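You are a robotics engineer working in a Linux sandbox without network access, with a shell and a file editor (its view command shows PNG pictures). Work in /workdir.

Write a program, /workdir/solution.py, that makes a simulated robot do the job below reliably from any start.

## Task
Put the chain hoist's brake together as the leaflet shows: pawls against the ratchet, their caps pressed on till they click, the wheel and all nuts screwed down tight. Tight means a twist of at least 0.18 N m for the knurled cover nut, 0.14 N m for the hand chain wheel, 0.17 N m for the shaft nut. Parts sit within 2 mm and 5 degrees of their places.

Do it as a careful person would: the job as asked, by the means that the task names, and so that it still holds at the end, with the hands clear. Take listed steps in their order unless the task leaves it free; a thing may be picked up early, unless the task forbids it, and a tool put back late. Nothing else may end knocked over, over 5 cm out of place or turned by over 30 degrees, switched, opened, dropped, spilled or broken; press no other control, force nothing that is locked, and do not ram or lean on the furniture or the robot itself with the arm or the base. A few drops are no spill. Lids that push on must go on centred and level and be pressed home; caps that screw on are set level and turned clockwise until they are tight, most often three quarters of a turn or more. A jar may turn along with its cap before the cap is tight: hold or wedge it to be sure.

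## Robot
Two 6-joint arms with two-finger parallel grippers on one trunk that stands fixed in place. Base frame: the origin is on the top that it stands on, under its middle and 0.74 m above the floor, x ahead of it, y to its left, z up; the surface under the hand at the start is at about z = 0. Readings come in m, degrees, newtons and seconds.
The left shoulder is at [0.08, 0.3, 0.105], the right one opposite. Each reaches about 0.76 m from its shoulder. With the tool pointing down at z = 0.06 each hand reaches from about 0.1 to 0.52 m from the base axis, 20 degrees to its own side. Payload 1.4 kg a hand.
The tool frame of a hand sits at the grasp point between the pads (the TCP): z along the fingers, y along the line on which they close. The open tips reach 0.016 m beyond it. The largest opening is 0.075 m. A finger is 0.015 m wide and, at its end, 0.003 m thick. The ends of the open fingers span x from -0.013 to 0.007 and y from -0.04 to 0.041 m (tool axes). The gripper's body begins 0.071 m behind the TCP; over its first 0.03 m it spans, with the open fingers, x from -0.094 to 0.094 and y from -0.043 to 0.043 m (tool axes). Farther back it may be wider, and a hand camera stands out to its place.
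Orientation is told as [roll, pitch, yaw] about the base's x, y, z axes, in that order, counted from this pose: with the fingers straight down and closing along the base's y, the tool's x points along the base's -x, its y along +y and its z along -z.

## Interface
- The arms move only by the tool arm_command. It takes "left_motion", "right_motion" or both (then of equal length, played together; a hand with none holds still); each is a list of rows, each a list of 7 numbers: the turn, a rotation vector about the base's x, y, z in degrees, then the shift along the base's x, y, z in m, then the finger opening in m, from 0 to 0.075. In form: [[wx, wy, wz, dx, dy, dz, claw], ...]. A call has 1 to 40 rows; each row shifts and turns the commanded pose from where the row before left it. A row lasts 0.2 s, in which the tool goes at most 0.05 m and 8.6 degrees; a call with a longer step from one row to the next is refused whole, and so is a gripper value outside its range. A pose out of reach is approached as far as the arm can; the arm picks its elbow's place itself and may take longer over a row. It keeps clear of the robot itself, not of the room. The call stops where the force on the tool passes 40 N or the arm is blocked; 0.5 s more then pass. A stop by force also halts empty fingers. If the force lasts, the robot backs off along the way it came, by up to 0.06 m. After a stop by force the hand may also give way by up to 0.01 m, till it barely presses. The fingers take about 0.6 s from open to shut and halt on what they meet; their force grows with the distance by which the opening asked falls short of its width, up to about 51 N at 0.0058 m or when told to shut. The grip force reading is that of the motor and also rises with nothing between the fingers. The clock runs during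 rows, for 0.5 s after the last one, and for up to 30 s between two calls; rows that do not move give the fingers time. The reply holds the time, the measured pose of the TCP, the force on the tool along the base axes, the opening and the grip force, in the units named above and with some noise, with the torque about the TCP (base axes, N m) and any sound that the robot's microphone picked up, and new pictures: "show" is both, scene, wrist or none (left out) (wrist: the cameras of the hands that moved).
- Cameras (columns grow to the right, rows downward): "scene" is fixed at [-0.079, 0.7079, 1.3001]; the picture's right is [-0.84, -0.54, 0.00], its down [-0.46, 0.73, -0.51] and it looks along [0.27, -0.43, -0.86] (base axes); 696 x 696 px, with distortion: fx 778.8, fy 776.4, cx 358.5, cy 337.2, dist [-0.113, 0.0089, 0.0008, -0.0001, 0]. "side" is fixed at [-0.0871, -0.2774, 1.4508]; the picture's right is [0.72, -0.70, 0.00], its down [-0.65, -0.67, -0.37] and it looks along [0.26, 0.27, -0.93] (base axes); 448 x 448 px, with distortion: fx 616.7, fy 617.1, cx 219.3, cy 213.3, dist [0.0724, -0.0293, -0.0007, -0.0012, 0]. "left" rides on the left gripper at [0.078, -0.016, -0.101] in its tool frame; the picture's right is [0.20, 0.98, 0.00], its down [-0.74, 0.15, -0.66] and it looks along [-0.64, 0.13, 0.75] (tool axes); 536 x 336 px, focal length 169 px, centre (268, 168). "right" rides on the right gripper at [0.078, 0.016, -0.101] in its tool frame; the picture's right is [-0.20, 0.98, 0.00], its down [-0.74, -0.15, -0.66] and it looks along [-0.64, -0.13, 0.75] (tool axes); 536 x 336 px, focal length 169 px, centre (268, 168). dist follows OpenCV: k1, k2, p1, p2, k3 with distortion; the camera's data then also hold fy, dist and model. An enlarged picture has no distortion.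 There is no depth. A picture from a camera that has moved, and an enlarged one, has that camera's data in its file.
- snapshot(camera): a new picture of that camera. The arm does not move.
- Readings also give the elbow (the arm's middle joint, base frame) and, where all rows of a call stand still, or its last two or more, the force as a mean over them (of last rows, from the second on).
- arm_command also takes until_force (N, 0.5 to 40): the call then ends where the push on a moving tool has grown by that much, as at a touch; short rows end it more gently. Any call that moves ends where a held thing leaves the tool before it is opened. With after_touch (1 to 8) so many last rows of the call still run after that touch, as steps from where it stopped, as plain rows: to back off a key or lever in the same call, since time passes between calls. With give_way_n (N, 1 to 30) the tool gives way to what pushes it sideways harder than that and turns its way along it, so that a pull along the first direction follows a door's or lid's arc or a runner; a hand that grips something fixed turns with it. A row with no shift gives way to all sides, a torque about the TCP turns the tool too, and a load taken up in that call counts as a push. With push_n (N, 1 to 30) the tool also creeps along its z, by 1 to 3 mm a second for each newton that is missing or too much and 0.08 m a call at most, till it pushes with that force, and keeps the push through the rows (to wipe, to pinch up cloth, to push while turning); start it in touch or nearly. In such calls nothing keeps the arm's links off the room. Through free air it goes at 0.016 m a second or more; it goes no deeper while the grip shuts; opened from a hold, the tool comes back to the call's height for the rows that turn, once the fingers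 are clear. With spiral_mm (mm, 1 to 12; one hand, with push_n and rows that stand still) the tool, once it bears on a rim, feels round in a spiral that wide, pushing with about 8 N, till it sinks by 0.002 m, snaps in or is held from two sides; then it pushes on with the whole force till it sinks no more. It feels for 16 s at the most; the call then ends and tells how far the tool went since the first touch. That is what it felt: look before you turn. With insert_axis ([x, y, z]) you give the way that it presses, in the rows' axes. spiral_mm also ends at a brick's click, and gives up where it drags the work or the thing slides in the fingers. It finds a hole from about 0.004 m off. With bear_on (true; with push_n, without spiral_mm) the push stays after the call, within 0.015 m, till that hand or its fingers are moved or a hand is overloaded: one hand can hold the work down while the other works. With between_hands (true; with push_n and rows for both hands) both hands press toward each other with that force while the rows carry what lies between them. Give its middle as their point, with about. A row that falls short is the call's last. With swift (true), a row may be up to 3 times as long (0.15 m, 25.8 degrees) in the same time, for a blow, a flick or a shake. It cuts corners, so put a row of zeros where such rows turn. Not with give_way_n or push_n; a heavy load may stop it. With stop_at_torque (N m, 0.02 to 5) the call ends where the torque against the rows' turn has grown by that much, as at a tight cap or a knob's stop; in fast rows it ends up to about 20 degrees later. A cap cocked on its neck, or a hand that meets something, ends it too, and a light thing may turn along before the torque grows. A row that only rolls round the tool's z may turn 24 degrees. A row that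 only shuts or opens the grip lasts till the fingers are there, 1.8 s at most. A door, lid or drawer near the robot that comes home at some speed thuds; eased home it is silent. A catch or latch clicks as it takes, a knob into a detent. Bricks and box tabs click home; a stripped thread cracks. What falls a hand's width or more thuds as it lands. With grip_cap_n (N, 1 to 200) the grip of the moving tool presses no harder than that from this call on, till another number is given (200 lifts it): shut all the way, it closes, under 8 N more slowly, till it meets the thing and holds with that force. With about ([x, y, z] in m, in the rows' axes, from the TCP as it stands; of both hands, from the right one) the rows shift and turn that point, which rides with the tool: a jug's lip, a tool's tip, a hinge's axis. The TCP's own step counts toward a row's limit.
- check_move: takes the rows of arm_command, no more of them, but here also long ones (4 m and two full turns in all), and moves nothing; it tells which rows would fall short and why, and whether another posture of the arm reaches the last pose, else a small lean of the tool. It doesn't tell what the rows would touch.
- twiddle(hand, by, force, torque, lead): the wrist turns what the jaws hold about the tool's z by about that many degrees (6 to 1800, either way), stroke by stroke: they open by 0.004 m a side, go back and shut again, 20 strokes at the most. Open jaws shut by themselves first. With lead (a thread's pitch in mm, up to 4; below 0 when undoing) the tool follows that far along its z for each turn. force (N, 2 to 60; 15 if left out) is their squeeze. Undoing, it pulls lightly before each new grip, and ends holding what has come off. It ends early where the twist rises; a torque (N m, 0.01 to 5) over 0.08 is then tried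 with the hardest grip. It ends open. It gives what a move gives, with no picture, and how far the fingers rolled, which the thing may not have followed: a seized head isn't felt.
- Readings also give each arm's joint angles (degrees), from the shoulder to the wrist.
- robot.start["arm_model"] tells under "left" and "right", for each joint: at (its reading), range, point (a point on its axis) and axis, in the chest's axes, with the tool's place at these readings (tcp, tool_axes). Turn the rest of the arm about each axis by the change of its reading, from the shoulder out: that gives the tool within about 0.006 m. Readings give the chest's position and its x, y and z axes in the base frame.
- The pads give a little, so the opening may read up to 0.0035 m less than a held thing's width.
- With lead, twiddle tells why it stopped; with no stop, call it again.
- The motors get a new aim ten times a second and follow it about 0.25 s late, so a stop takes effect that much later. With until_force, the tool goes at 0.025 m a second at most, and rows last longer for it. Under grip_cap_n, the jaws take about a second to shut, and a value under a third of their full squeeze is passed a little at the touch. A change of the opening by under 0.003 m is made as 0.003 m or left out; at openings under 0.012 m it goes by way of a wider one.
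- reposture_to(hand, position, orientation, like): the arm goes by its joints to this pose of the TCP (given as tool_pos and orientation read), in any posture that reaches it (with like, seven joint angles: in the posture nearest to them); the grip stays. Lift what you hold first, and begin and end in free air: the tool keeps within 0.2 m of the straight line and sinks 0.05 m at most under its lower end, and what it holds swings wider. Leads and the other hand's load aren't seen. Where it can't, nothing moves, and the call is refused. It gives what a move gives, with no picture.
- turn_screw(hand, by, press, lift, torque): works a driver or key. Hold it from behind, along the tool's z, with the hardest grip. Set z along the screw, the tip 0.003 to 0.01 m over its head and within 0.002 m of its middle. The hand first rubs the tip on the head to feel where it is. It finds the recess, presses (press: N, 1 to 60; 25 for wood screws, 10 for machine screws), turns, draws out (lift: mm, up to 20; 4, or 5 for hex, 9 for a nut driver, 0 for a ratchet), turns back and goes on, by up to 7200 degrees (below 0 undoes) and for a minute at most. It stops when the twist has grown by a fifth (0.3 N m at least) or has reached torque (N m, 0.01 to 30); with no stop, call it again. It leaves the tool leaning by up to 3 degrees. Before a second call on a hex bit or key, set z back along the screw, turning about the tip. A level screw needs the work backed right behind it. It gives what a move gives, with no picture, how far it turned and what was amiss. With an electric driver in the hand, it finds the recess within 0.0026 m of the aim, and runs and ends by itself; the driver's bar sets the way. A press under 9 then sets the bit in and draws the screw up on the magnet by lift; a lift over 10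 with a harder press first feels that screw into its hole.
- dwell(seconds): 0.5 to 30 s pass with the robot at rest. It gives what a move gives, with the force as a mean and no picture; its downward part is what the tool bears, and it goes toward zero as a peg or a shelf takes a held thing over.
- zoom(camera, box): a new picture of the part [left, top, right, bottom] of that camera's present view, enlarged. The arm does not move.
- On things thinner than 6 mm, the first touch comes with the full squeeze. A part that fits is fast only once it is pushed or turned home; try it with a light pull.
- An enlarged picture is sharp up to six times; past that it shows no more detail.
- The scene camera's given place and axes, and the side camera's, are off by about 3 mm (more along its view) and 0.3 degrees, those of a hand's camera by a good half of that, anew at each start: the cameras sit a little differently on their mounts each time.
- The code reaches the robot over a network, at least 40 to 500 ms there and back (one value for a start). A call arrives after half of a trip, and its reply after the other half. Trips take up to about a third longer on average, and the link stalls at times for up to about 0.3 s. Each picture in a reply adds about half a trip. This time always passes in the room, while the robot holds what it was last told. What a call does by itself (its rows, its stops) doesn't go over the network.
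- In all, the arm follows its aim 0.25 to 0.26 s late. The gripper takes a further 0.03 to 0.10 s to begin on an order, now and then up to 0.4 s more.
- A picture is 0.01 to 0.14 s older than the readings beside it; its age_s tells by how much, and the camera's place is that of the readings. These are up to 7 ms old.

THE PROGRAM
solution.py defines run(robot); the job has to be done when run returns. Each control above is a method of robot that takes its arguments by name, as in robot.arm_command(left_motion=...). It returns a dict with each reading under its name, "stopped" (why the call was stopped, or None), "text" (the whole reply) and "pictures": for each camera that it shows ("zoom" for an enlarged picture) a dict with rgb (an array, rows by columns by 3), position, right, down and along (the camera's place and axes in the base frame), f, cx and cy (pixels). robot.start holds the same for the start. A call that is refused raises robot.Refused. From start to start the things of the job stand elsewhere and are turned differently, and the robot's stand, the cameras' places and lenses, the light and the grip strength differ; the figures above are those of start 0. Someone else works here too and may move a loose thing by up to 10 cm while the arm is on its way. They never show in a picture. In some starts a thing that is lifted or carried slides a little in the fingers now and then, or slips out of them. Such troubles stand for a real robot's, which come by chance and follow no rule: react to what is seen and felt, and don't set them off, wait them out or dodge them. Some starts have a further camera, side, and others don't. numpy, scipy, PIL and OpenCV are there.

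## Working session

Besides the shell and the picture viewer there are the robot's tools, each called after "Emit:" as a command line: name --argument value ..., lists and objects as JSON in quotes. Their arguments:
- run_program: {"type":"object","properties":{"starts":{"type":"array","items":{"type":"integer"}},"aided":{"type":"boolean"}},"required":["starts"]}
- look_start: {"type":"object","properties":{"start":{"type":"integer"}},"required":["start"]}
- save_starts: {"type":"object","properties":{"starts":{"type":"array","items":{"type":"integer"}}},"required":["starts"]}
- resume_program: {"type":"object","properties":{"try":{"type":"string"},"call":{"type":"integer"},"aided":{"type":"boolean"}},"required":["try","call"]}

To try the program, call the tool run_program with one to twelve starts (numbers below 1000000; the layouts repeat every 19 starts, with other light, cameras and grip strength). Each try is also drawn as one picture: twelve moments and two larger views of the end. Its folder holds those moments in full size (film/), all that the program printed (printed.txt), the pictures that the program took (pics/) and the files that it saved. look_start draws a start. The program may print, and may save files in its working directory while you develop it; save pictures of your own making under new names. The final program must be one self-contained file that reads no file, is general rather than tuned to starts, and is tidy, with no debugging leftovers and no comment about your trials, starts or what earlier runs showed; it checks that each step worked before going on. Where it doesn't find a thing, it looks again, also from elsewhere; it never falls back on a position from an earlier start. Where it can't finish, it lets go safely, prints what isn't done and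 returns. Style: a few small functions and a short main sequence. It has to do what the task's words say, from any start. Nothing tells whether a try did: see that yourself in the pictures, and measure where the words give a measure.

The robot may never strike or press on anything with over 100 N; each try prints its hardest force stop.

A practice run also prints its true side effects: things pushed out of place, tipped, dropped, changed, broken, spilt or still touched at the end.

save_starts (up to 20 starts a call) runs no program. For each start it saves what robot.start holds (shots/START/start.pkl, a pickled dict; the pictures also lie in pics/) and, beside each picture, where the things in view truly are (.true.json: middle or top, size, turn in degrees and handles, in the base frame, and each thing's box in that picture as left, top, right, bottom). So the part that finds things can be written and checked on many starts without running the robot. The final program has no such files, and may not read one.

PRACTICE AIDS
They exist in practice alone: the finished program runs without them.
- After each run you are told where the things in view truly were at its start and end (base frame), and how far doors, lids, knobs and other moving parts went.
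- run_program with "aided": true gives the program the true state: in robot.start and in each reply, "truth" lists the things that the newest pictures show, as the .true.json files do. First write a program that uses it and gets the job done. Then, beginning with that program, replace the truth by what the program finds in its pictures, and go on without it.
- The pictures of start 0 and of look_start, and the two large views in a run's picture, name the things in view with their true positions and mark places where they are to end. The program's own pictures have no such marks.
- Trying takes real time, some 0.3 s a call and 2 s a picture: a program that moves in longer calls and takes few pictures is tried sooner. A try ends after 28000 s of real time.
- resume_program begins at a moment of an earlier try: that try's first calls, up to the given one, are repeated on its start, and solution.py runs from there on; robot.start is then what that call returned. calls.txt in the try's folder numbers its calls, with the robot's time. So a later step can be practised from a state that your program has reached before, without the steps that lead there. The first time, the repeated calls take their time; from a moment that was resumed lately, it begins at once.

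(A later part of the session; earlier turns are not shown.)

```bash
cd /workdir; cat src/h_skills.py src/i_main.py
```

```text
# ---------------------------------------------------------------- handling

def shut(carry):
    carry.arm.jaws(0)
    if not carry.held:
        raise Trouble(f"the {carry.part.kind.name} is not between the fingers")


def grip(bench, carry, on_pin=False):
    """Closes the hand on a part that lies about or sits on its pin."""
    def locate(doubt):
        if on_pin:
            bench.gauge(arm, screens=part.screens(1))
        else:
            bench.sight(arm, part, doubt)

    arm, part, kind = carry.arm, carry.part, carry.part.kind
    bench.carry = carry
    bench.bad_grips.append((arm, part.pose @ carry.grasp))
    bench.travel(arm, arm.highest(part.pose @ carry.grasp, 50), kind.width + 30)
    locate(7)
    above = shift(z=np.ptp(kind.bounds(part.pose)[:, 2]) - kind.tips + 4)
    arm.move(arm.highest(above @ part.pose @ carry.grasp, 8), opening=kind.width + 2 * MARGIN)
    arm.settle(above @ part.pose @ carry.grasp, 2)
    locate(1.5)
    arm.settle(above @ part.pose @ carry.grasp, 1.2)
    arm.move(part.pose @ carry.grasp, pace=4)
    shut(carry)
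    carry.grasp = inv(part.pose) @ arm.tool
    carry.grasp = carry.grasp @ shift(y=inv(carry.grasp)[1, 3])
    trace("grip", arm)


def take(bench, carry):
    grip(bench, carry)
    carry.arm.move(carry.arm.highest(carry.arm.aim(), 30), pace=12)
    bench.check_grasp(carry)
    bench.bad_grips.clear()


def release(carry):
    """Takes the strain off the arm, so that it does not spring, and opens the hand a little."""
    arm = carry.arm
    if carry.held:
        arm.move(carry.tool(max(carry.height, -0.5), carry.yaw), pace=4)
    if arm.opening == 0:
        carry.part.pose = levelled(carry.pose)
    arm.jaws(max(arm.width, carry.part.kind.width + MARGIN))


def let_go(carry):
    release(carry)
    carry.arm.move(carry.arm.highest(carry.arm.tool, 40), pace=15)


def creep(carry, floor, free=np.inf):
    """Goes down with a light push till the part bears or is at the floor. Above free, it is kept centred."""
    arm, height = carry.arm, carry.height
    while carry.held:
        wanted = max(height - (10 if height > free + 10 else 3.5), floor - 2)
        if height > free:
            arm.trim(0.4)
            arm.move(carry.tool(wanted), pace=4)
        else:
            arm.move(shift(z=wanted - (inv(carry.goal) @ arm.aim() @ inv(carry.grasp))[2, 3]) @ arm.aim(), pace=1.8)
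        trace(f"creep {(inv(carry.goal) @ carry.pose)[:3, 3]} {arm.reply[arm.side + '_contact_force']}")
        if carry.height > height - 1 or wanted <= floor - 2:
            return carry.height
        height = carry.height
    raise Trouble(f"the {carry.part.kind.name} came out of the hand")


def put_down(bench, carry):
    """Sets a held part on the table."""
    bench.travel(carry.arm, carry.arm.highest(carry.tool(0), 25))
    creep(carry, -8, 6)
    let_go(carry)
    carry.part.pose[2, 3], carry.part.astray = 0, False
    bench.carry = None


def pull(bench, carry):
    """Pulls a part over the table with the fingertips."""
    arm, part, way = carry.arm, carry.part, shift(*(carry.goal - carry.part.pose)[:2, 3])
    bench.carry = carry
    bench.travel(arm, arm.highest(part.pose @ carry.grasp, 50), OPEN)
    bench.sight(arm, part, 7)
    arm.jaws(carry.opening)
    arm.settle(shift(z=part.kind.height) @ part.pose @ carry.grasp, 1.5)
    arm.move(shift(z=-1) @ part.pose @ carry.grasp, pace=6)
    arm.move(way @ arm.aim(), pace=8)
    arm.move(arm.highest(shift(*-0.1 * way[:2, 3]) @ arm.aim(), 40), pace=10)
    part.pose = way @ part.pose
    trace("pulled", arm)
    find_again(bench, part)


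def set_aside(bench, carry):
    """Lets a held part go close above a free place on the table."""
    kind, solids = carry.part.kind, bench.solids(carry.part)
    carry.goal = landing(carry.arm, kind, carry.grasp, free_spots(kind, solids, carry.pose, 60), solids)[1]
    bench.travel(carry.arm, carry.arm.highest(carry.tool(0), 25))
    carry.arm.settle(carry.tool(0), 1.5)
    let_go(carry)


def fetch(bench, step):
    """Brings a part for a step to above its seat, by way of the table where one grip will not do."""
    def best(planner, *details, limit=np.inf):
        ways = [way for part in bench.all_of(step.kind) for way in planner(bench.arms, part, bench.solids(part), *details)]
        return bench.first_allowed(way for way in best_first(ways) if way.cost < limit)

    for _ in range(6):
        if carry := best(carries, step.goal(bench), step.rise, step.sweeps, limit=9):
            trace(f"FETCH {step.kind.name} {carry.arm.side} {carry.cost:.1f} tilt {180 - lean_of(carry.grasp):.0f} sweep {carry.sweep}")
            take(bench, carry)
            bench.travel(carry.arm, carry.arm.highest(carry.tool(step.clear), 11))
            return carry
        if carry := best(relays, step.goal(bench), step.rise, step.sweeps):
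            trace(f"RELAY {step.kind.name} {carry.arm.side} {carry.cost:.1f} {carry.goal[:2, 3]}")
            take(bench, carry)
            put_down(bench, carry)
        elif carry := best(turnovers):
            trace(f"TURNOVER {step.kind.name} {carry.arm.side} {carry.cost:.1f} {lean_of(carry.part.pose):.0f} to {lean_of(carry.goal):.0f} {carry.goal[:3, 3]}")
            take(bench, carry)
            set_aside(bench, carry)
            find_again(bench, carry.part)
        elif carry := best(topples) or best(pulls):
            trace(f"PULL {step.kind.name} {carry.arm.side} {carry.cost:.1f} {carry.goal[:2, 3]}")
            pull(bench, carry)
        else:
            break
    bench.bad_grips.clear()
    for part in bench.all_of(step.kind):
        find_again(bench, part)
    raise Trouble(f"there is no way to grip the {step.kind.name}")


def grip_on_pin(bench, step, part):
    """Takes hold again of a part that is on its pin."""
    for _ in range(2):
        ways = carries(bench.arms, part, bench.solids(part), step.goal(bench), step.rise, step.sweeps)
        if carry := bench.first_allowed(way for way in ways if step.swing or abs(yaw_of(inv(way.goal) @ part.pose)) < 30):
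            trace(f"REGRIP {step.kind.name} {carry.arm.side} {carry.cost:.1f} tilt {180 - lean_of(carry.grasp):.0f}")
            grip(bench, carry, on_pin=True)
            bench.check_grasp(carry)
            return carry
        bench.bad_grips.clear()
    raise Trouble(f"there is no way to grip the {step.kind.name} on its pin")


def regrip(carry, height, yaw):
    """Opens the hand and closes it again at another height and turn."""
    arm = carry.arm
    arm.jaws(carry.part.kind.width + 14)
    arm.follow(carry.tool(height, np.linspace(carry.yaw, yaw, 13)[1:]))
    if norm(difference(arm.aim(), arm.tool)[3:]) > 1.5:
        arm.trim(0.8)
        arm.move(carry.tool(height, yaw))
    shut(carry)


def align(bench, carry, height, bias):
    """Centres the held part over its seat by pictures. Its distance from the camera is the least sure, and is
    taken as greater by the bias."""
    arm = carry.arm
    bench.check_grasp(carry)
    for hand in bench.arms:
        hand.heard = ""
    ray = apply(inv(carry.pose), arm.camera()[:3, 3])[:2]
    carry.grasp = shift(*bias * ray / norm(ray)) @ carry.grasp
    for _ in range(4):
        arm.settle(carry.tool(height), 1)
        before = carry.pose
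        bench.gauge(arm, screens=Part(carry.part.kind, levelled(before)).screens(1))
        if norm(difference(before, carry.pose)[3:]) < 0.6:
            break
    trace(f"aligned {untwist(inv(carry.goal) @ carry.pose)}", arm)


def let_slide(bench, carry, step):
    """Lets a part that binds on its pin find its own way down, takes it again, and gives its new height."""
    height = carry.height
    release(carry)
    for guess in (step.rest, height):
        offset = bench.find_on_pin(carry, guess, [2, 2, 12, .5, .5, 3], carry.arm)
        if offset is not None:
            regrip(carry, offset[2, 3], yaw_of(offset))
            return carry.height
    raise Trouble(f"the {step.kind.name} binds on its pin")


def feel_round(carry, width):
    """Feels for the hole in a spiral. Gives the height down to which the part was pushed, and whether it sank in."""
    sank, height = not carry.arm.bear_down(8, spiral_mm=width), carry.height
    trace(f"spiral {untwist(inv(carry.goal) @ carry.pose)}", carry.arm)
    if not sank:
        carry.arm.relax()
        trace(f"relaxed {untwist(inv(carry.goal) @ carry.pose)}", carry.arm)
    return height, sank


def lower(bench, carry, step, bias=0):
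    """Lowers a part over its pin as far as it slides. Where it bears on a rim, the hand feels round for the hole."""
    for width in (3.5, 4.5, 3, 6):
        if carry.height > step.clear:
            align(bench, carry, step.clear + 3, bias)
        for _ in range(4):
            if creep(carry, step.rest, step.free) < step.rest + 2:
                return
            if carry.height < step.guided:
                height, sank = let_slide(bench, carry, step), False
            else:
                height, sank = feel_round(carry, width)
            if height < step.rest + 2:
                return
            if not sank:
                break
        withdraw(carry, step)
    raise Trouble(f"the {step.kind.name} does not go over its pin")


def withdraw(carry, step):
    """Lifts the part off its pin."""
    arm = carry.arm
    arm.move(carry.tool(carry.height + 1, carry.yaw), pace=4)
    arm.move(arm.highest(arm.aim(), step.clear + 10 - carry.height), pace=8)
    arm.command = arm.reading


# ---------------------------------------------------------------- the ways of fitting a part

def slide_on(bench, carry, step):
    lower(bench, carry, step)
    let_go(carry)


def engage_pawl(bench, carry, step):
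    """Puts a pawl on clear of the teeth and swings it against them."""
    lower(bench, carry, step)
    arm = carry.arm
    arm.move(carry.tool(-0.5, carry.yaw), pace=4)
    bench.measure_grasp(carry)
    for _ in range(3):
        if abs(step.swing - carry.yaw) > 0.4:
            arm.move(arm.aim() @ inv(carry.grasp) @ turn("z", step.swing - carry.yaw) @ carry.grasp, swing=2)
    trace(f"swung {untwist(inv(carry.goal) @ carry.pose)}")
    let_go(carry)


def press_cap(bench, carry, step):
    """Sets a cap on its stud and presses it ever harder till it clicks."""
    lower(bench, carry, step)
    for force in (12, 20, 30, 30):
        if carry.held and not bench.clicked:
            carry.arm.bear_down(force, 1.6)
            trace(f"pressed {force} {untwist(inv(carry.goal) @ carry.pose)} {carry.arm.heard}", carry.arm)
    carry.arm.relax()
    let_go(carry)
    if not bench.clicked:
        raise Trouble("the pawl cap does not click")


def stroke(carry, height, pitch, start, torque, swing):
    """Turns the part clockwise along its thread, and tells whether it ran free."""
    yaws = np.linspace(start, -carry.sweep, 13)[1:]
    free = carry.arm.follow(carry.tool(height + pitch * (yaws - start) / 360, yaws), stop_at_torque=torque, swing=swing)
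    trace(f"stroke {free} {untwist(inv(carry.goal) @ carry.pose)} {carry.arm.reply[carry.arm.side + '_torque']}", carry.arm)
    return free


def is_caught(carry):
    """Tries with a light pull whether the part is on its thread."""
    arm, before, start = carry.arm, carry.height, carry.arm.tool
    arm.move(shift(z=7) @ start, pace=2)
    trace(f"pulled {before:.1f} {carry.height - before:.1f} {arm.reply[arm.side + '_contact_force']}", arm)
    caught = carry.height < before + 3.2 and carry.held
    if caught:
        arm.move(start)
    return caught


def start_thread(bench, carry, step):
    """Sets a part on its thread and turns it till it has caught."""
    if carry.height < step.rest + 2 and is_caught(carry):
        return
    for bias in (0, 0, 1, -1, 2, -2):
        if carry.height < step.clear + 5:
            withdraw(carry, step)
        carry.arm.follow(carry.tool(carry.height, np.linspace(carry.yaw, 0, 9)))
        lower(bench, carry, step, bias)
        stroke(carry, min(carry.height, step.rest) - 1.5, step.pitch, carry.yaw, 0.3, 5)
        if is_caught(carry):
            return
    withdraw(carry, step)
    raise Trouble(f"the {step.kind.name} does not catch on its thread")


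def screw_on(bench, carry, step):
    """Screws a part down, stroke by stroke, till it has twice withstood more than the twist that is asked for."""
    height = min(carry.height, step.rest - step.pitch * carry.sweep / 360)
    start_thread(bench, carry, step)
    free = True
    for _ in range(50):
        start = min(0, (carry.yaw - 10) % 60 - 50)
        regrip(carry, height, start)
        stopped, free = not free, stroke(carry, height, step.pitch, start, *((0.25, 6) if free else (0.35, 1.5)))
        if stopped and not free and carry.yaw > start - 15:
            let_go(carry)
            return
        height = max(0, height + step.pitch * (carry.yaw - start) / 360)
    raise Trouble(f"the {step.kind.name} does not get tight")


# ---------------------------------------------------------------- the job

@dataclass(eq=False)
class Step:
    """A part's seat on the plate, and heights above that seat: of its pin's tip, of where it comes to rest before
    it is pressed or screwed, down to which it hangs free round the pin, and from which it slides on by itself.
    A pawl is put on short by its swing."""
    kind: Kind
    skill: callable
    seat: np.ndarray
    clear: float
    rest: float = 0
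    free: float = np.inf
    guided: float = 0
    pitch: float = 0
    swing: float = 0

    @property
    def rise(self):
        return self.clear + 11

    @property
    def sweeps(self):
        return (120, 90) if self.pitch else (0,)

    def goal(self, bench):
        return bench.hoist @ shift(z=PLATE) @ self.seat


BRAKE = [Step(HUB, slide_on, shift(), 72),
         Step(DISC, slide_on, shift(z=6), 66, free=15),
         Step(BUSH, slide_on, shift(z=9), 63, free=12),
         Step(RATCHET, slide_on, shift(z=9), 63, free=10),
         Step(DISC, slide_on, shift(z=15), 57, free=6)]
PAWLS = [Step(PAWL, engage_pawl, turn("z", side) @ shift(STUD, 0, 8) @ turn("z", 86), 15.5, swing=5.5)
         for side in (0, 180)]
CAPS = [Step(CAP, press_cap, shift(side * STUD, 0, 16), 7.5, rest=2) for side in (1, -1)]
DRIVE = [Step(WHEEL, screw_on, shift(z=19), 53, rest=12, guided=45, pitch=4),
         Step(WASHER, slide_on, shift(z=59), 13),
         Step(SHAFT_NUT, screw_on, shift(z=63), 9, rest=8.5, pitch=1.4),
         Step(GUARD, slide_on, shift(z=62) @ turn("z", 90), 11),
         *(Step(COVER_NUT, screw_on, shift(0, side * POST, 79), 8, rest=8, pitch=1.3) for side in (1, -1))]
STEPS = BRAKE + PAWLS + CAPS + DRIVE


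def sits_right(bench, carry, step, arm=None):
    offset = bench.find_on_pin(carry, 0, [5, 5, 5, .5, .5, .7] if step.swing else [1, 1, 8, .5, .5, 2], arm)
    return offset is not None and offset[2, 3] < 1.9 and (not step.swing or abs(yaw_of(offset) - step.swing + 0.3) < 2.5)


def check_seat(bench, carry, step, arm=None):
    """Makes sure that a part that has been let go sits in its place, if need be by a look from elsewhere."""
    part = carry.part
    if not (sits_right(bench, carry, step, arm) or sits_right(bench, carry, step)):
        raise Trouble(f"the {step.kind.name} does not sit right")
    part.pose = turned_like(carry.goal, part.pose)
    part.fitted, bench.carry = True, None
    trace("DONE", None, None, bench, step)


def empty_hand(bench):
    """Leaves a held part on its pin if it is on it, else on the table."""
    carry, step = bench.carry, bench.step
    on_pin = norm(carry.pose[:2, 3] - step.goal(bench)[:2, 3]) < 12 and carry.height < step.clear - 1
    if carry.held and not on_pin:
        set_aside(bench, carry)
    else:
        let_go(carry)


def recover(bench, step):
    """Finds the part again after a mishap, and gives it if it is on its pin."""
    carry, seat = bench.carry, step.goal(bench)[:2, 3]
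    if carry is None:
        return None
    empty_hand(bench)
    if norm(carry.goal[:2, 3] - seat) < 1 and norm(carry.part.pose[:2, 3] - seat) < 45:
        for height, doubt in ((step.rest, 2), (step.clear / 2, step.clear / 3)):
            if bench.find_on_pin(carry, height, [4, 4, 20, 1.5, 1.5, doubt]) is not None:
                return carry.part
    find_again(bench, carry.part)
    return None


def fit_part(bench, step):
    bench.step = step
    on_pin = recover(bench, step)
    if not bench.all_of(step.kind):
        bench.parts.append(Part(step.kind, bench.hoist))
        find_again(bench, bench.parts[-1])
    carry = grip_on_pin(bench, step, on_pin) if on_pin else fetch(bench, step)
    step.skill(bench, carry, step)
    check_seat(bench, carry, step, carry.arm)
    return carry


def persist(tries, action, bench, *details):
    """Does something, and tries again after a mishap."""
    while True:
        try:
            return action(bench, *details)
        except (Trouble, bench.robot.Refused) as trouble:
            trace(f"TROUBLE {trouble}", None, None, bench, *details)
            tries -= 6 if isinstance(trouble, Lost) else 1
            if tries <= 0:
                raise
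            print(f"Mishap: {trouble}.")


def check_again(bench, carry, step):
    """Puts a fitted part right if later work has moved it."""
    carry.part.fitted, bench.carry = False, carry
    try:
        check_seat(bench, carry, step)
    except Trouble as trouble:
        trace(f"TROUBLE {trouble}", None, None, bench, step)
        return persist(12, fit_part, bench, step)
    return carry


def clear_hands(bench):
    try:
        if bench.carry:
            empty_hand(bench)
        bench.make_way()
    except (Trouble, bench.robot.Refused) as trouble:
        print(f"The hands are not clear: {trouble}.")


def run(robot):
    bench, done = Bench(robot), {}
    try:
        persist(2, survey, bench)
        for step in BRAKE + PAWLS + CAPS:
            done[step] = persist(12, fit_part, bench, step)
        for step in PAWLS:
            done[step] = check_again(bench, done.pop(step), step)
        for step in DRIVE:
            done[step] = persist(12, fit_part, bench, step)
    except (Trouble, robot.Refused) as trouble:
        print(f"Stopped: {trouble}. Not done: {', '.join(step.kind.name for step in STEPS if step not in done)}.")
    clear_hands(bench)
```

```bash
cd /workdir; grep TROUBLE runs/043_start*/dev.txt | cut -c1-200; ls runs | tail -12; df -h /workdir | tail -1
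```

```text
runs/043_start145/dev.txt:326 478.2 TROUBLE the pawl is not well in the hand pawl [([0.396, 0.056, 0.122], 91.0, 1, [0.118, 0.126]), ([0.235, -0.187, 0.004], -126.0, 0, [0.0, 0.008])]
runs/043_start147/dev.txt:94 169.1 TROUBLE the left arm is kept from its way brake hub [([0.36, -0.15, 0.094], -159.0, 0, [0.085, 0.103])]
runs/043_start147/dev.txt:315 497.3 TROUBLE the ratchet ring does not sit right ratchet ring [([0.362, -0.15, 0.1], -152.0, 6, [0.093, 0.106])]
runs/043_start147/dev.txt:347 541.1 TROUBLE the ratchet ring does not sit right ratchet ring [([0.362, -0.15, 0.099], -146.0, 3, [0.094, 0.103])]
runs/043_start147/dev.txt:423 675.4 TROUBLE the friction disc does not sit right friction disc [([0.361, -0.154, 0.104], 163.0, 4, [0.099, 0.108]), ([0.36, -0.15, 0.093], -148.0, 0, [0.091, 0.094])]
runs/043_start148/dev.txt:380 573.4 TROUBLE the pawl is not where it was pawl [([0.398, 0.057, 0.097], 92.0, 7, [0.09, 0.103]), ([0.198, -0.106, 0.004], -114.0, 0, [0.0, 0.008])]
runs/043_start148/dev.txt:698 1163.5 TROUBLE the left arm is kept from its way check washer [([0.36, 0.05, 0.146], 156.0, 0, [0.144, 0.148])]
runs/043_start149/dev.txt:328 401.8 TROUBLE the right arm was stopped on its way: stopped in row 5 (right hand): the held thing left the tool; the commanded pose is now the measured one pawl [([0.399,
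runs/043_start149/dev.txt:987 1593.7 TROUBLE the knurled cover nut is not where it was knurled cover nut [([0.42, -0.21, 0.007], -142.0, 0, [0.0, 0.013]), ([0.36, 0.12, 0.171], -110.0, 0, [0.164, 0.17
runs/043_start150/dev.txt:485 678.8 TROUBLE the left arm does not get to where it is sent pawl cap [([0.113, -0.195, 0.006], 115.0, 0, [0.0, 0.012]), ([0.407, 0.05, 0.107], -158.0, 0, [0.102, 0.113])]
runs/043_start150/dev.txt:697 972.1 TROUBLE the hand chain wheel came out of the hand hand chain wheel [([0.36, 0.05, 0.134], -91.0, 0, [0.115, 0.154])]
runs/043_start151/dev.txt:427 467.4 TROUBLE the friction disc does not sit right friction disc [([0.365, 0.204, 0.104], 155.0, 5, [0.1, 0.107]), ([0.361, 0.205, 0.093], 138.0, 0, [0.091, 0.094])]
runs/043_start151/dev.txt:459 496.1 TROUBLE the friction disc does not sit right friction disc [([0.365, 0.205, 0.104], 157.0, 5, [0.099, 0.108]), ([0.361, 0.205, 0.093], 138.0, 0, [0.091, 0.094])]
runs/043_start151/dev.txt:491 522.9 TROUBLE the friction disc does not sit right friction disc [([0.365, 0.203, 0.104], 149.0, 5, [0.1, 0.107]), ([0.361, 0.205, 0.093], 138.0, 0, [0.091, 0.094])]
runs/043_start151/dev.txt:500 528.9 TROUBLE there is no free path for the left arm friction disc [([0.365, 0.203, 0.104], 149.0, 5, [0.1, 0.107]), ([0.361, 0.205, 0.093], 138.0, 0, [0.091, 0.094])]
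runs/043_start151/dev.txt:554 610.9 TROUBLE the friction disc does not sit right friction disc [([0.361, 0.209, 0.104], 121.0, 5, [0.099, 0.108]), ([0.361, 0.205, 0.093], 133.0, 0, [0.091, 0.094])]
runs/043_start151/dev.txt:964 1334.0 TROUBLE the right arm was stopped on its way: stopped in row 7 (right hand): the arm was blocked (forearm on something outside); the commanded pose is now the meas
runs/043_start151/dev.txt:970 1346.9 TROUBLE the shaft nut is not where it was shaft nut [([0.277, 0.368, 0.006], -90.0, 0, [0.0, 0.011])]
041_start4
041_start6
042_start114
042_start117
043_start141
043_start143
043_start145
043_start147
043_start148
043_start149
043_start150
043_start151
/dev/vda        252G   24G   58G  29% /
```

```bash
cd /workdir; cat dev/ev.sh; dev/ev.sh 043 145 315 375 190
```

```text
#!/bin/bash
# ev.sh run start from to
awk -v a=$3 -v b=$4 '$1>=a && $1<=b' /workdir/runs/$1_start$2/dev.txt | grep -v " gauge \| exact \| creep " | awk '!($3=="found" && $4<0.25)' | sed -E 's/ +/ /g; s/\[ /[/g; s/^([0-9]+) [0-9.]+ /\1 /; s/was stopped on its way: the held thing left the tool//; s/(found|sight|held|inspect)( left| right)? ([0-9.]+) \[[^]]*\]/\1\2 \3/' | cut -c1-${5:-150}
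316 sight left 0.79 [262.46 -98.59 0.8 ]
320 grip left w 15.6 None
322 held left 0.78 [262.11 -98.97 26.74]
324 held left 0.0 [409.82 46.18 119.29]
325 held left 0.0 [410.05 46.14 119.53]
326 TROUBLE the pawl is not well in the hand pawl [([0.396, 0.056, 0.122], 91.0, 1, [0.118, 0.126]), ([0.235, -0.187, 0.004], -126.0, 0, [0.0, 0.008])]
339 found 0.5 [569.68 179.03 48.49] pawl scene
342 inspect left 0.64 [570.24 203.35 43.46] 84.11
344 inspect left 0.52 [565.64 206.47 44.56] 101.65
346 inspect left 0.57 [560.82 198.91 41.42] 82.66
348 inspect left 0.57 [561.56 206.51 38.88] 100.15
350 found 0.76 [480.11 191.47 0.07] pawl side
352 inspect left 0.77 [482.81 192.01 0.04] 0.36
354 inspect left 0.79 [481.49 190.88 -0.52] 0.39
355 FETCH pawl left 2.7 tilt 20 sweep 0
357 sight left 0.78 [482.19 192.15 -0.33]
363 sight left 0.78 [482.18 191.59 0.1 ]
367 grip left w 16.4 None
369 held left 0.76 [480.85 191.05 24.19]
371 held left 0.82 [410.23 50.58 116.54]
374 aligned [0.48 -0.45 -0.08 -0.25 -0.17 18.2 ] left w 16.4 None
```

```bash
cd /workdir; dev/ev.sh 043 151 405 580 170
```

```text
409 aligned [0.03 0.04 0.06 -0.56 0.36 59.97] left w 50.8 None
423 sight left 0.44 [349.67 203.8 103.81]
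423 SEAT 0.44 [0.24 -2.01 -0.04 -0.81 -0.57 3.81]
426 sight left 0.25 [349.1 203.61 102.3 ]
426 SEAT 0.25 [-0.85 0.49 -0.8 -0.37 -0.16 2.3 ]
427 TROUBLE the friction disc does not sit right friction disc [([0.365, 0.204, 0.104], 155.0, 5, [0.1, 0.107]), ([0.361, 0.205, 0.093], 138.0, 0, [0.091, 0.094])]
434 sight left 0.81 [352.59 203.06 103.09]
434 SEAT 0.81 [0.74 -4.54 -0.44 -3.76 -1.16 3.09]
435 REGRIP friction disc left 2.3 tilt 25
447 grip left w 49.2 None
448 held left 0.44 [350.37 203.04 103.34]
455 sight left 0.48 [349.46 203.26 103.66]
455 SEAT 0.48 [0.77 -1.78 11.41 -0.83 -0.14 3.66]
458 sight left 0.29 [349.1 203.88 103.09]
458 SEAT 0.29 [-0.78 0.23 10.19 -0.18 -0.44 3.09]
459 TROUBLE the friction disc does not sit right friction disc [([0.365, 0.205, 0.104], 157.0, 5, [0.099, 0.108]), ([0.361, 0.205, 0.093], 138.0, 0, [0.091, 0.094])]
466 sight left 0.47 [350.3 203.02 102.77]
466 SEAT 0.47 [0.29 -1.37 8.64 -1.66 -0.43 2.77]
467 REGRIP friction disc left 2.4 tilt 20
479 grip left w 49.2 None
480 held left 0.48 [350.28 201.82 103.8 ]
487 sight left 0.4 [349.15 202.74 104. ]
487 SEAT 0.40 [0.23 -1.11 -0.71 -0.78 0.61 4. ]
490 sight left 0.22 [348.53 203.63 98.94]
490 SEAT 0.22 [0.27 -0.17 -3.79 0.15 0.07 -1.06]
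491 TROUBLE the friction disc does not sit right friction disc [([0.365, 0.203, 0.104], 149.0, 5, [0.1, 0.107]), ([0.361, 0.205, 0.093], 138.0, 0, [0.091, 0.094])]
498 sight left 0.45 [351.59 202.03 103.61]
498 SEAT 0.45 [2.04 0.5 -3.65 -3.29 0.21 3.61]
499 REGRIP friction disc left 2.4 tilt 25
500 TROUBLE there is no free path for the left arm friction disc [([0.365, 0.203, 0.104], 149.0, 5, [0.1, 0.107]), ([0.361, 0.205, 0.093], 138.0, 0, [0.091, 0.094])]
507 sight left 0.83 [352.68 201.5 102.09]
507 SEAT 0.83 [-0.98 -4.33 -25.39 -4.16 1.75 2.09]
508 REGRIP friction disc left 2.5 tilt 25
520 grip left w 49.2 None
521 held left 0.45 [349.4 202.84 103.32]
523 spiral [-1.06 -1.59 24.31 -1.77 0.34 2.53] left w 49.2 None
526 held left 0.76 [348.81 207.05 166.52]
535 aligned [-0.01 -0.09 -0.2 -1.38 -0.92 60.11] left w 49.2 None
545 spiral [-0.46 4.43 -0.68 4.92 -2.72 1.12] left w 49.2 None
550 sight left 0.28 [348.9 204.41 101.94]
550 SEAT 0.28 [-1.17 0.07 -3.15 0.53 -0.61 1.94]
553 sight left 0.3 [348.74 203.83 99.13]
553 SEAT 0.30 [-0.07 0.42 -2.61 0.14 -0.14 -0.87]
554 TROUBLE the friction disc does not sit right friction disc [([0.361, 0.209, 0.104], 121.0, 5, [0.099, 0.108]), ([0.361, 0.205, 0.093], 133.0, 0, [0.091, 0.094])]
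561 sight left 0.83 [349.26 207.54 102.37]
561 SEAT 0.83 [2.91 3.77 -3.7 2.9 -2.69 2.37]
562 REGRIP friction disc left 3.0 tilt 35
572 grip left w 50.2 None
573 held left 0.82 [347.2 204.08 101.63]
579 sight left 0.85 [348.8 203.09 100.49]
579 SEAT 0.85 [0.13 -0.18 -1.45 -0.5 0.22 0.49]
580 DONE friction disc [([0.361, 0.204, 0.102], 124.0, 0, [0.1, 0.103]), ([0.361, 0.204, 0.093], 133.0, 0, [0.091, 0.094])]
```

```bash
cd /workdir; awk '$1>=395 && $1<=428' runs/043_start151/dev.txt | cut -c1-220; cat dev/dbg.py
```

```text
396 436.4 grip left w 50.8 None
398 437.6 held left 0.76 [ 0.25  0.26 -0.04 -0.54  0.22  0.78] [542.51 485.75  47.34]
400 442.2 held left 0.48 [-0.48  2.96 -0.76  1.8   0.48 -0.38] [348.   209.35 165.26]
409 449.5 gauge left 0.51 [ 0.01 -0.02 -0.06  0.02 -0.2   0.01] [348.57 203.47 120.01]
409 449.5 exact left 0.6 [-0.02  0.02 -0.   -0.05 -0.02 -0.09] [348.52 203.49 119.92]
409 449.5 aligned [ 0.03  0.04  0.06 -0.56  0.36 59.97] left w 50.8 None
410 451.0 creep [-0.53  0.32 49.18] [3.4, -0.1, 2.2]
411 452.2 creep [ 0.32  0.39 38.59] [3.7, -1.0, 0.7]
412 453.3 creep [ 0.93  0.45 29.09] [3.1, -0.5, 1.9]
413 454.5 creep [ 0.52  0.35 19.47] [2.3, -1.2, 1.1]
414 455.7 creep [1.22 0.62 8.22] [3.1, -0.6, 1.3]
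415 456.6 creep [-0.05  0.41  5.82] [2.1, 0.1, 1.8]
416 457.6 creep [-0.94  0.26  3.12] [-0.6, -0.3, 1.2]
417 458.5 creep [-2.54 -0.1   1.75] [1.4, -1.9, 7.3]
418 459.3 creep [-2.49 -0.25  1.33] [-0.5, 0.3, 9.6]
422 462.2 gauge left 0.55 [ 0.1  -0.13 -0.06  0.07 -0.05  0.35] [348.72 203.54 120.35]
422 462.2 exact left 0.58 [-0.03  0.01 -0.01 -0.05 -0.03 -0.03] [348.66 203.55 120.32]
423 462.2 sight left 0.44 [ 0.23 -2.01 -0.14 -0.81 -0.57  3.81] [349.67 203.8  103.81]
423 462.2 SEAT 0.44 [ 0.24 -2.01 -0.04 -0.81 -0.57  3.81]
425 467.4 gauge left 0.52 [ 0.29 -0.25 -0.11  0.16  0.56  0.21] [349.21 203.9  120.21]
425 467.4 exact left 0.57 [ 0.   -0.01  0.01 -0.03 -0.03 -0.01] [349.17 203.9  120.2 ]
426 467.4 sight left 0.25 [-0.85  0.49 -0.75 -0.37 -0.16  2.3 ] [349.1  203.61 102.3 ]
426 467.4 SEAT 0.25 [-0.85  0.49 -0.8  -0.37 -0.16  2.3 ]
427 467.4 TROUBLE the friction disc does not sit right friction disc [([0.365, 0.204, 0.104], 155.0, 5, [0.1, 0.107]), ([0.361, 0.205, 0.093], 138.0, 0, [0.091, 0.094])]
import pickle,time,os,sys
from core import *
import core
np.set_printoptions(precision=2,suppress=True,linewidth=170)
HOISTS={**{k:(360,50,0) for k in (0,5,6,11,12,15,16,17)},**{k:(360,150,0) for k in (1,2,9)},3:(310,100,0),**{k:(360,-150,0) for k in (4,7,14)},8:(360,-100,0),13:(310,0,0),18:(360,200,-45),10:(355,140,-45)}
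def layout(): return int(os.getcwd().split('start')[-1].split('_')[0])%19
def hoist_pose(k): x,y,a=HOISTS[k];return shift(x,y)@turn('z',a)
def tp(p,yaw,tilt): return shift(*p)@turn('z',yaw)@turn('y',-tilt)@DOWN
def draw(view,model,pose,k=1,col=(0,255,0),im=None):
    if im is None: im=cv2.resize((255*(view.rgb/255)**0.7).astype(np.uint8),None,fx=k,fy=k,interpolation=cv2.INTER_CUBIC)
    P,t=outline(model,pose,view);uv=view.pixels(apply(pose,P))
    for u,v in (uv[view.shows(uv)]+0.5)*k-0.5: cv2.circle(im,(int(u*8),int(v*8)),6,col,-1,cv2.LINE_AA,3)
    return im
def sheet(ims,cols,f='/tmp/a.png'):
    H=max(i.shape[0] for i in ims);W=max(i.shape[1] for i in ims)
    ims=[np.pad(i,((0,H-i.shape[0]),(0,W-i.shape[1]),(0,0))) for i in ims]
    while len(ims)%cols: ims.append(ims[0]*0)
    cv2.imwrite(f,np.vstack([np.hstack(ims[i:i+cols]) for i in range(0,len(ims),cols)])[...,::-1])
def jgo(arm,T,**k):
    q=arm.motors_for(T);assert leeway(q)>0,q
    n=int(np.abs(q-arm.motors).max()/4)+2
    return arm.run(np.linspace(arm.motors,q,n)[1:],**k)
def slim(v):
    return dict(rgb=v.rgb,f=v.lens[0,0],fy=v.lens[1,1],cx=v.lens[0,2],cy=v.lens[1,2]),v.pose,v.screens
KINDS={k.name:k for k in (HOIST,REST,LEAFLET,HUB,DISC,BUSH,RATCHET,PAWL,CAP,WHEEL,WASHER,SHAFT_NUT,GUARD,COVER_NUT)}
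def truth_pose(t):
    T=shift(*(np.array(t['centre'][:2])*1000),t['foot_top_z'][0]*1000)@turn('z',t['yaw'])
    return T@shift(-7.5,-8.2) if t['name']=='pawl' else T
def start_truth(s):
    import glob,json
    T={}
    for f in glob.glob(f'/workdir/shots/{s}/pics/*.true.json'):
        for t in json.load(open(f))['things']: T[t['name'],tuple(t['centre'])]=t
    return list(T.values())
class Rb:
    def __init__(s,k): s.start=pickle.load(open(f'/workdir/shots/{k}/start.pkl','rb'))
STD=('chest','time_s')+tuple(f'{a}_{b}' for a in ('left','right') for b in ('tool_pos','orientation','contact_force','torque','width','finger_force','joint','elbow','mean'))+('left joints allow','right joints allow')
def start_no(): return int(os.getcwd().split('start')[-1].split('_')[0])
class Spy:
    """counts calls, logs"""
    def __init__(s,robot,n=0): s.r=robot;s.start=robot.start;s.Refused=robot.Refused;s.n=n;s.truth=robot.start.get('truth');s.t=0
    def __getattr__(s,name):
        if name.startswith('__'): raise AttributeError(name)
        def f(**k):
            r=getattr(s.r,name)(**k);s.n+=1;s.t=r.get('time_s',s.t)
            if r.get('truth') and name!='arm_command': s.truth=r['truth']
            if name=='arm_command':
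                side='left' if 'left_motion' in k else 'right';m=np.array(k[side+'_motion'])
                extra=[l for l in r['text'].split('\n') if not l.startswith(STD)]
                print(s.n,s.t,side[0],len(m),(m[:,:6].sum(0)*[1,1,1,1e3,1e3,1e3]).round(1).tolist(),round(m[-1,6]*1e3,1),{a:b for a,b in k.items() if 'motion' not in a},'->',(np.array(r[side+'_tool_pos'])*1e3).round(1).tolist(),'F',r[side+'_contact_force'],'M',r[side+'_torque'],'w',round(r[side+'_width']*1e3,1),r[side+'_finger_force'],' '.join(extra)[:200],file=CALLS,flush=True)
            return r
        return f
LOG=CALLS=None;SPY=None
def begin(robot,n=0):
    global LOG,CALLS,SPY
    LOG=open('dev.txt','w');CALLS=open('moves.txt','w');os.makedirs('tr',exist_ok=True);SPY=Spy(robot,n);core.trace=trace_;return SPY
def log(*a): print(SPY.n,SPY.t,*a,file=LOG,flush=True);print('#',*a,file=CALLS,flush=True)
def trace_(what,arm=None,view=None,model=None,found=None,guess=None,*more):
    if view is None and model is not None:
        b=model
        if found is None and what!='SURVEYED': return log(what)
        if what=='SURVEYED':
            log(what,'hoist',b.hoist[:2,3],round(yaw_of(b.hoist),1));T=[t for t in SPY.start.get('truth') or []]
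            for p in b.parts:
                c=[(norm(truth_pose(t)[:2,3]-p.pose[:2,3]),t) for t in T if t['name']==p.kind.name]
                log('   ',p.kind.name,p.pose[:3,3],round(yaw_of(p.pose)),*([] if not c else ['err',p.pose[:2,3]-truth_pose(min(c,key=lambda x:x[0])[1])[:2,3]]))
        elif SPY.start.get('truth'):
            b.robot.snapshot(camera='scene');n=found.kind.name
            log(what,n,[(t['centre'],t['yaw'],t['tilt'],t['foot_top_z']) for t in SPY.truth if t['name']==n] if what!='DONE' else tru(b,n)+(tru(b,'pawl') if n=='pawl cap' else []))
        else: log(what,found.kind.name)
        if what.startswith('TROUBLE'):
            if b.carry: cv2.imwrite(f'tr/{SPY.n:04d}_TROUBLE_w.jpg',b.carry.arm.look(b.carry.pose[:3,3],70).rgb[...,::-1])
            p=SPY.start['pictures']['scene'];z=enlarge(b.robot,'scene',View(p),b.carry.pose[:3,3] if b.carry else b.hoist[:3,3],200)
            cv2.imwrite(f'tr/{SPY.n:04d}_TROUBLE_s.jpg',z.rgb[...,::-1])
        else: save(b,what if what=='SURVEYED' else str([i for i,s in enumerate(core.STEPS) if s is found][0]))
        return
    if view is None: return log(what,*([] if arm is None else [arm.side,'w',round(arm.width,1),arm.reply['stopped'] and arm.reply['stopped'][:70]]))
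    log(what,arm.side if arm else '',round(found.score,2),untwist(inv(guess)@found.pose),found.pose[:3,3],*[round(m,2) if isinstance(m,float) else m for m in more])
    cv2.imwrite(f'tr/{SPY.n:04d}_{what}.jpg',draw(view,model,found.pose)[...,::-1])
    if what!='exact': pickle.dump((what,slim(view),model,found,guess,arm and arm.motors,arm and arm.side,arm and arm.tool),open(f'tr/{SPY.n:04d}_{what}.pkl','wb'))
def peek(bench,name,point=None,radius=95,cams=('scene','side')):
    for c in cams:
        p=bench.pics[c];z=enlarge(bench.robot,c,View(p),bench.hoist[:3,3]+[0,0,120] if point is None else point,radius,p['dist'])
        cv2.imwrite(f'tr/{SPY.n:04d}_{name}_{c}.jpg',(255*(z['rgb'][...,::-1]/255)**0.7).astype(np.uint8))
    for t in SPY.truth or []:
        if norm(np.array(t['centre'][:2])*1e3-bench.hoist[:2,3])<100: log('  truth',t['name'],t['centre'],t['yaw'],t['tilt'],t['foot_top_z'])
def save(bench,name):
    r=bench.robot;bench.robot=None;fv=bench.first_views;bench.first_views={}
    for a in bench.arms: a.robot=None
    pickle.dump((bench,SPY.n),open(f'ck_{name}.pkl','wb'));print('CHECKPOINT',name,SPY.n,file=CALLS)
    bench.robot=r;bench.first_views=fv
    for a in bench.arms: a.robot=r
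def load(robot,f):
    bench,n=pickle.load(open(f,'rb'));r=begin(robot,n);bench.robot=r
    for a in bench.arms: a.robot=r
    for p in bench.parts: p.kind=KINDS[p.kind.name]
    return bench
def aided_bench(robot):
    b=Bench(begin(robot));b.pics=robot.start['pictures'];b.hoist=hoist_pose(layout());TT=robot.start['truth']
    b.parts=[Part(KINDS[t['name']],truth_pose(t)) for t in TT if t['name'] in KINDS]
    b.fixtures=[x.placed(b.hoist) for x in HOIST+HOIST_STAND+HOIST_ROOM]+[x.placed(truth_pose(t)) for t in TT if 'rest' in t['name'] for x in REST]
    for a in b.arms: log('fingers',a.find_fingers())
    return b

def tiles(b,cam='scene',n=3):
    p=b.pics[cam];H,W=p['rgb'].shape[:2];out=[]
    for i in range(n):
        for j in range(n):
            x0,y0=j*W*0.7/(n-1),i*H*0.7/(n-1)
            out.append(b.robot.zoom(camera=cam,box=[int(x0),int(y0),int(x0+0.3*W),int(y0+0.3*H)])['pictures']['zoom'])
    return out
def by_truth(b,part):
    for a in b.arms[:1]: b.robot.snapshot(camera='scene')
    others=[p for p in b.parts if p.kind is part.kind and p is not part]
    c=[t for t in SPY.truth if t['name']==part.kind.name and all(norm(truth_pose(t)[:2,3]-p.pose[:2,3])>10 or abs(truth_pose(t)[2,3]-p.pose[2,3])>5 for p in others)]
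    log('by_truth',c)
    if c: part.pose=truth_pose(c[0])
def tru(b,name):
    return [(t['centre'],t['yaw'],t['tilt'],t['foot_top_z']) for t in SPY.truth or [] if t['name']==name and norm(np.array(t['centre'][:2])*1e3-b.hoist[:2,3])<100]
```

```bash
cd /workdir; cat > dev/t48.py <<'E'
import glob,re,sys
for f in sorted(glob.glob('/workdir/runs/0[34][0-9]_start*/dev.txt')):
    run=int(f.split('/')[-2][:3])
    if run<int(sys.argv[1]): continue
    L=open(f).read().split('\n');cur=None;nd=0
    for i,l in enumerate(L):
        w=l.split()
        if len(w)<3: continue
        if w[2]=='FETCH':
            cur=' '.join(w[3:5]);side=[x for x in w if x in('left','right')][0];cr=[];sp=0
        if cur and w[2]=='creep': cr.append([float(x) for x in re.findall(r'-?\d+\.?\d*',l.split('creep')[1].split(']')[0])])
        if cur and w[2]=='spiral': sp+=1
        if cur and w[2] in('DONE','TROUBLE'):
            if cur.split()[0] in sys.argv[2:] and cr:
                print(f.split('/')[-2],cur[:8],side[0],'sp',sp,' '.join('(%.1f %.1f %.1f)'%tuple(c) for c in cr[-4:]),w[2],l[-60:] if w[2]=='TROUBLE' else '')
            cur=None
E
python3 dev/t48.py 37 ratchet friction | cut -c1-150 | awk '{print}' | grep -v " sp 0.*DONE" ; python3 dev/t48.py 37 ratchet friction | wc -l;  python3 dev/t48.py 43 ratchet friction | cut -c1-150
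```

```text
037_start9 friction l sp 1 (0.0 -0.4 7.5) (-0.0 -0.3 4.3) (0.1 -0.5 2.5) (0.2 -0.5 2.1) DONE 
039_start8 ratchet  l sp 1 (0.6 -0.8 9.4) (1.1 0.4 6.5) (1.7 1.4 5.4) (1.8 1.8 4.9) TROUBLE het ring [([0.359, -0.099, 0.097], -125.0, 0, [0.094, 0.1]
040_start13 friction l sp 1 (0.6 0.5 27.9) (0.3 -0.7 18.6) (0.5 -0.5 16.4) (0.4 -0.6 15.5) DONE 
040_start8 ratchet  l sp 1 (-1.2 -0.1 25.9) (-1.0 -0.1 15.1) (-0.8 -0.3 10.8) (0.9 -2.0 10.3) DONE 
041_start14 ratchet  r sp 1 (-0.7 0.3 7.3) (-0.9 0.3 5.5) (-1.0 0.4 4.0) (-0.8 0.4 3.1) TROUBLE chet ring [([0.362, -0.15, 0.1], -151.0, 7, [0.092, 0.
043_start141 ratchet  l sp 1 (-0.1 -0.2 28.2) (-0.1 -0.5 17.1) (-0.2 -0.7 13.6) (0.1 1.3 14.2) DONE 
043_start143 friction l sp 1 (-0.2 -0.1 8.3) (0.7 -0.9 4.9) (0.5 -0.8 3.0) (0.6 -0.7 2.4) DONE 
043_start145 friction l sp 1 (0.8 -0.1 9.4) (0.5 -0.5 7.9) (0.5 -0.6 5.9) (0.7 0.0 5.3) DONE 
043_start145 ratchet  l sp 1 (0.1 -0.1 13.7) (0.1 -0.1 9.9) (-1.1 -1.0 6.4) (-0.6 -0.0 5.5) DONE 
043_start147 ratchet  r sp 2 (0.2 -0.2 9.0) (-0.2 -0.3 5.0) (-0.6 0.6 2.1) (-0.7 0.6 1.4) TROUBLE chet ring [([0.362, -0.15, 0.1], -152.0, 6, [0.093, 
043_start147 friction l sp 1 (0.9 0.8 8.6) (0.2 1.5 6.2) (0.4 1.3 5.2) (0.6 1.1 4.3) TROUBLE  0.108]), ([0.36, -0.15, 0.093], -148.0, 0, [0.091, 0.094
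043_start148 friction l sp 1 (0.1 0.5 20.9) (0.4 -0.1 10.3) (0.2 -0.0 7.7) (-0.0 0.2 7.4) DONE 
043_start149 friction l sp 1 (0.6 0.2 10.9) (0.8 -0.1 7.0) (0.1 0.1 4.5) (0.3 -0.2 3.6) DONE 
043_start150 friction l sp 1 (0.8 0.3 12.6) (-0.1 0.1 9.8) (0.1 0.4 8.2) (0.1 0.4 8.0) DONE 
043_start151 friction l sp 0 (-0.1 0.4 5.8) (-0.9 0.3 3.1) (-2.5 -0.1 1.8) (-2.5 -0.2 1.3) TROUBLE  0.107]), ([0.361, 0.205, 0.093], 138.0, 0, [0.091,
78
043_start141 friction l sp 0 (-0.1 -0.3 7.0) (-0.1 -0.3 2.2) (0.1 0.1 0.8) (0.1 0.1 0.7) DONE 
043_start141 ratchet  l sp 1 (-0.1 -0.2 28.2) (-0.1 -0.5 17.1) (-0.2 -0.7 13.6) (0.1 1.3 14.2) DONE 
043_start141 friction l sp 0 (1.1 -0.7 8.3) (0.4 -0.1 5.5) (0.8 0.5 2.0) (1.2 0.9 1.7) DONE 
043_start143 friction l sp 1 (-0.2 -0.1 8.3) (0.7 -0.9 4.9) (0.5 -0.8 3.0) (0.6 -0.7 2.4) DONE 
043_start143 ratchet  l sp 0 (-0.2 0.5 3.9) (-0.2 0.4 2.0) (-0.4 0.6 0.8) (-0.3 0.5 0.6) DONE 
043_start143 friction l sp 0 (0.5 0.2 7.5) (-0.0 -0.4 5.2) (-0.5 -0.1 2.3) (-0.5 0.3 1.5) DONE 
043_start145 friction l sp 1 (0.8 -0.1 9.4) (0.5 -0.5 7.9) (0.5 -0.6 5.9) (0.7 0.0 5.3) DONE 
043_start145 ratchet  l sp 1 (0.1 -0.1 13.7) (0.1 -0.1 9.9) (-1.1 -1.0 6.4) (-0.6 -0.0 5.5) DONE 
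043_start145 friction l sp 0 (0.4 0.2 7.0) (-0.2 0.9 4.7) (0.2 0.5 2.1) (-0.3 1.0 1.2) DONE 
043_start147 friction r sp 0 (0.2 -0.7 6.2) (0.4 -0.7 3.3) (0.3 -0.7 1.6) (0.3 -0.7 0.6) DONE 
043_start147 ratchet  r sp 2 (0.2 -0.2 9.0) (-0.2 -0.3 5.0) (-0.6 0.6 2.1) (-0.7 0.6 1.4) TROUBLE chet ring [([0.362, -0.15, 0.1], -152.0, 6, [0.093, 
043_start147 friction l sp 1 (0.9 0.8 8.6) (0.2 1.5 6.2) (0.4 1.3 5.2) (0.6 1.1 4.3) TROUBLE  0.108]), ([0.36, -0.15, 0.093], -148.0, 0, [0.091, 0.094
043_start148 friction l sp 0 (0.2 -0.8 6.1) (-0.5 -0.3 2.6) (-0.2 -0.6 1.5) (-0.3 -0.5 1.3) DONE 
043_start148 ratchet  l sp 0 (-0.8 -0.2 6.6) (-0.8 0.0 4.5) (-0.5 0.7 2.7) (-0.0 0.2 1.9) DONE 
043_start148 friction l sp 1 (0.1 0.5 20.9) (0.4 -0.1 10.3) (0.2 -0.0 7.7) (-0.0 0.2 7.4) DONE 
043_start149 friction l sp 0 (0.3 -0.7 5.7) (0.4 -0.5 2.8) (0.5 -0.4 1.3) (0.5 -0.5 1.2) DONE 
043_start149 ratchet  l sp 0 (0.5 -0.2 6.0) (0.2 -0.7 2.1) (0.1 -0.9 -0.5) (0.1 -0.9 -0.7) DONE 
043_start149 friction l sp 1 (0.6 0.2 10.9) (0.8 -0.1 7.0) (0.1 0.1 4.5) (0.3 -0.2 3.6) DONE 
043_start150 friction l sp 1 (0.8 0.3 12.6) (-0.1 0.1 9.8) (0.1 0.4 8.2) (0.1 0.4 8.0) DONE 
043_start150 ratchet  l sp 0 (-0.3 -0.2 6.3) (-0.3 -0.1 3.2) (-0.4 -0.1 0.8) (-0.4 -0.2 -0.7) DONE 
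043_start150 friction l sp 0 (0.1 0.9 4.6) (-0.2 0.8 2.4) (-0.2 0.7 1.2) (-0.2 0.7 1.2) DONE 
043_start151 friction l sp 0 (0.3 0.1 8.7) (-0.5 0.2 4.4) (-0.1 0.2 2.1) (0.1 0.2 1.2) DONE 
043_start151 ratchet  l sp 0 (-0.3 -0.0 6.0) (-0.5 0.0 3.5) (-0.2 -0.1 0.8) (-0.5 -0.0 0.2) DONE 
043_start151 friction l sp 0 (-0.1 0.4 5.8) (-0.9 0.3 3.1) (-2.5 -0.1 1.8) (-2.5 -0.2 1.3) TROUBLE  0.107]), ([0.361, 0.205, 0.093], 138.0, 0, [0.091,
```

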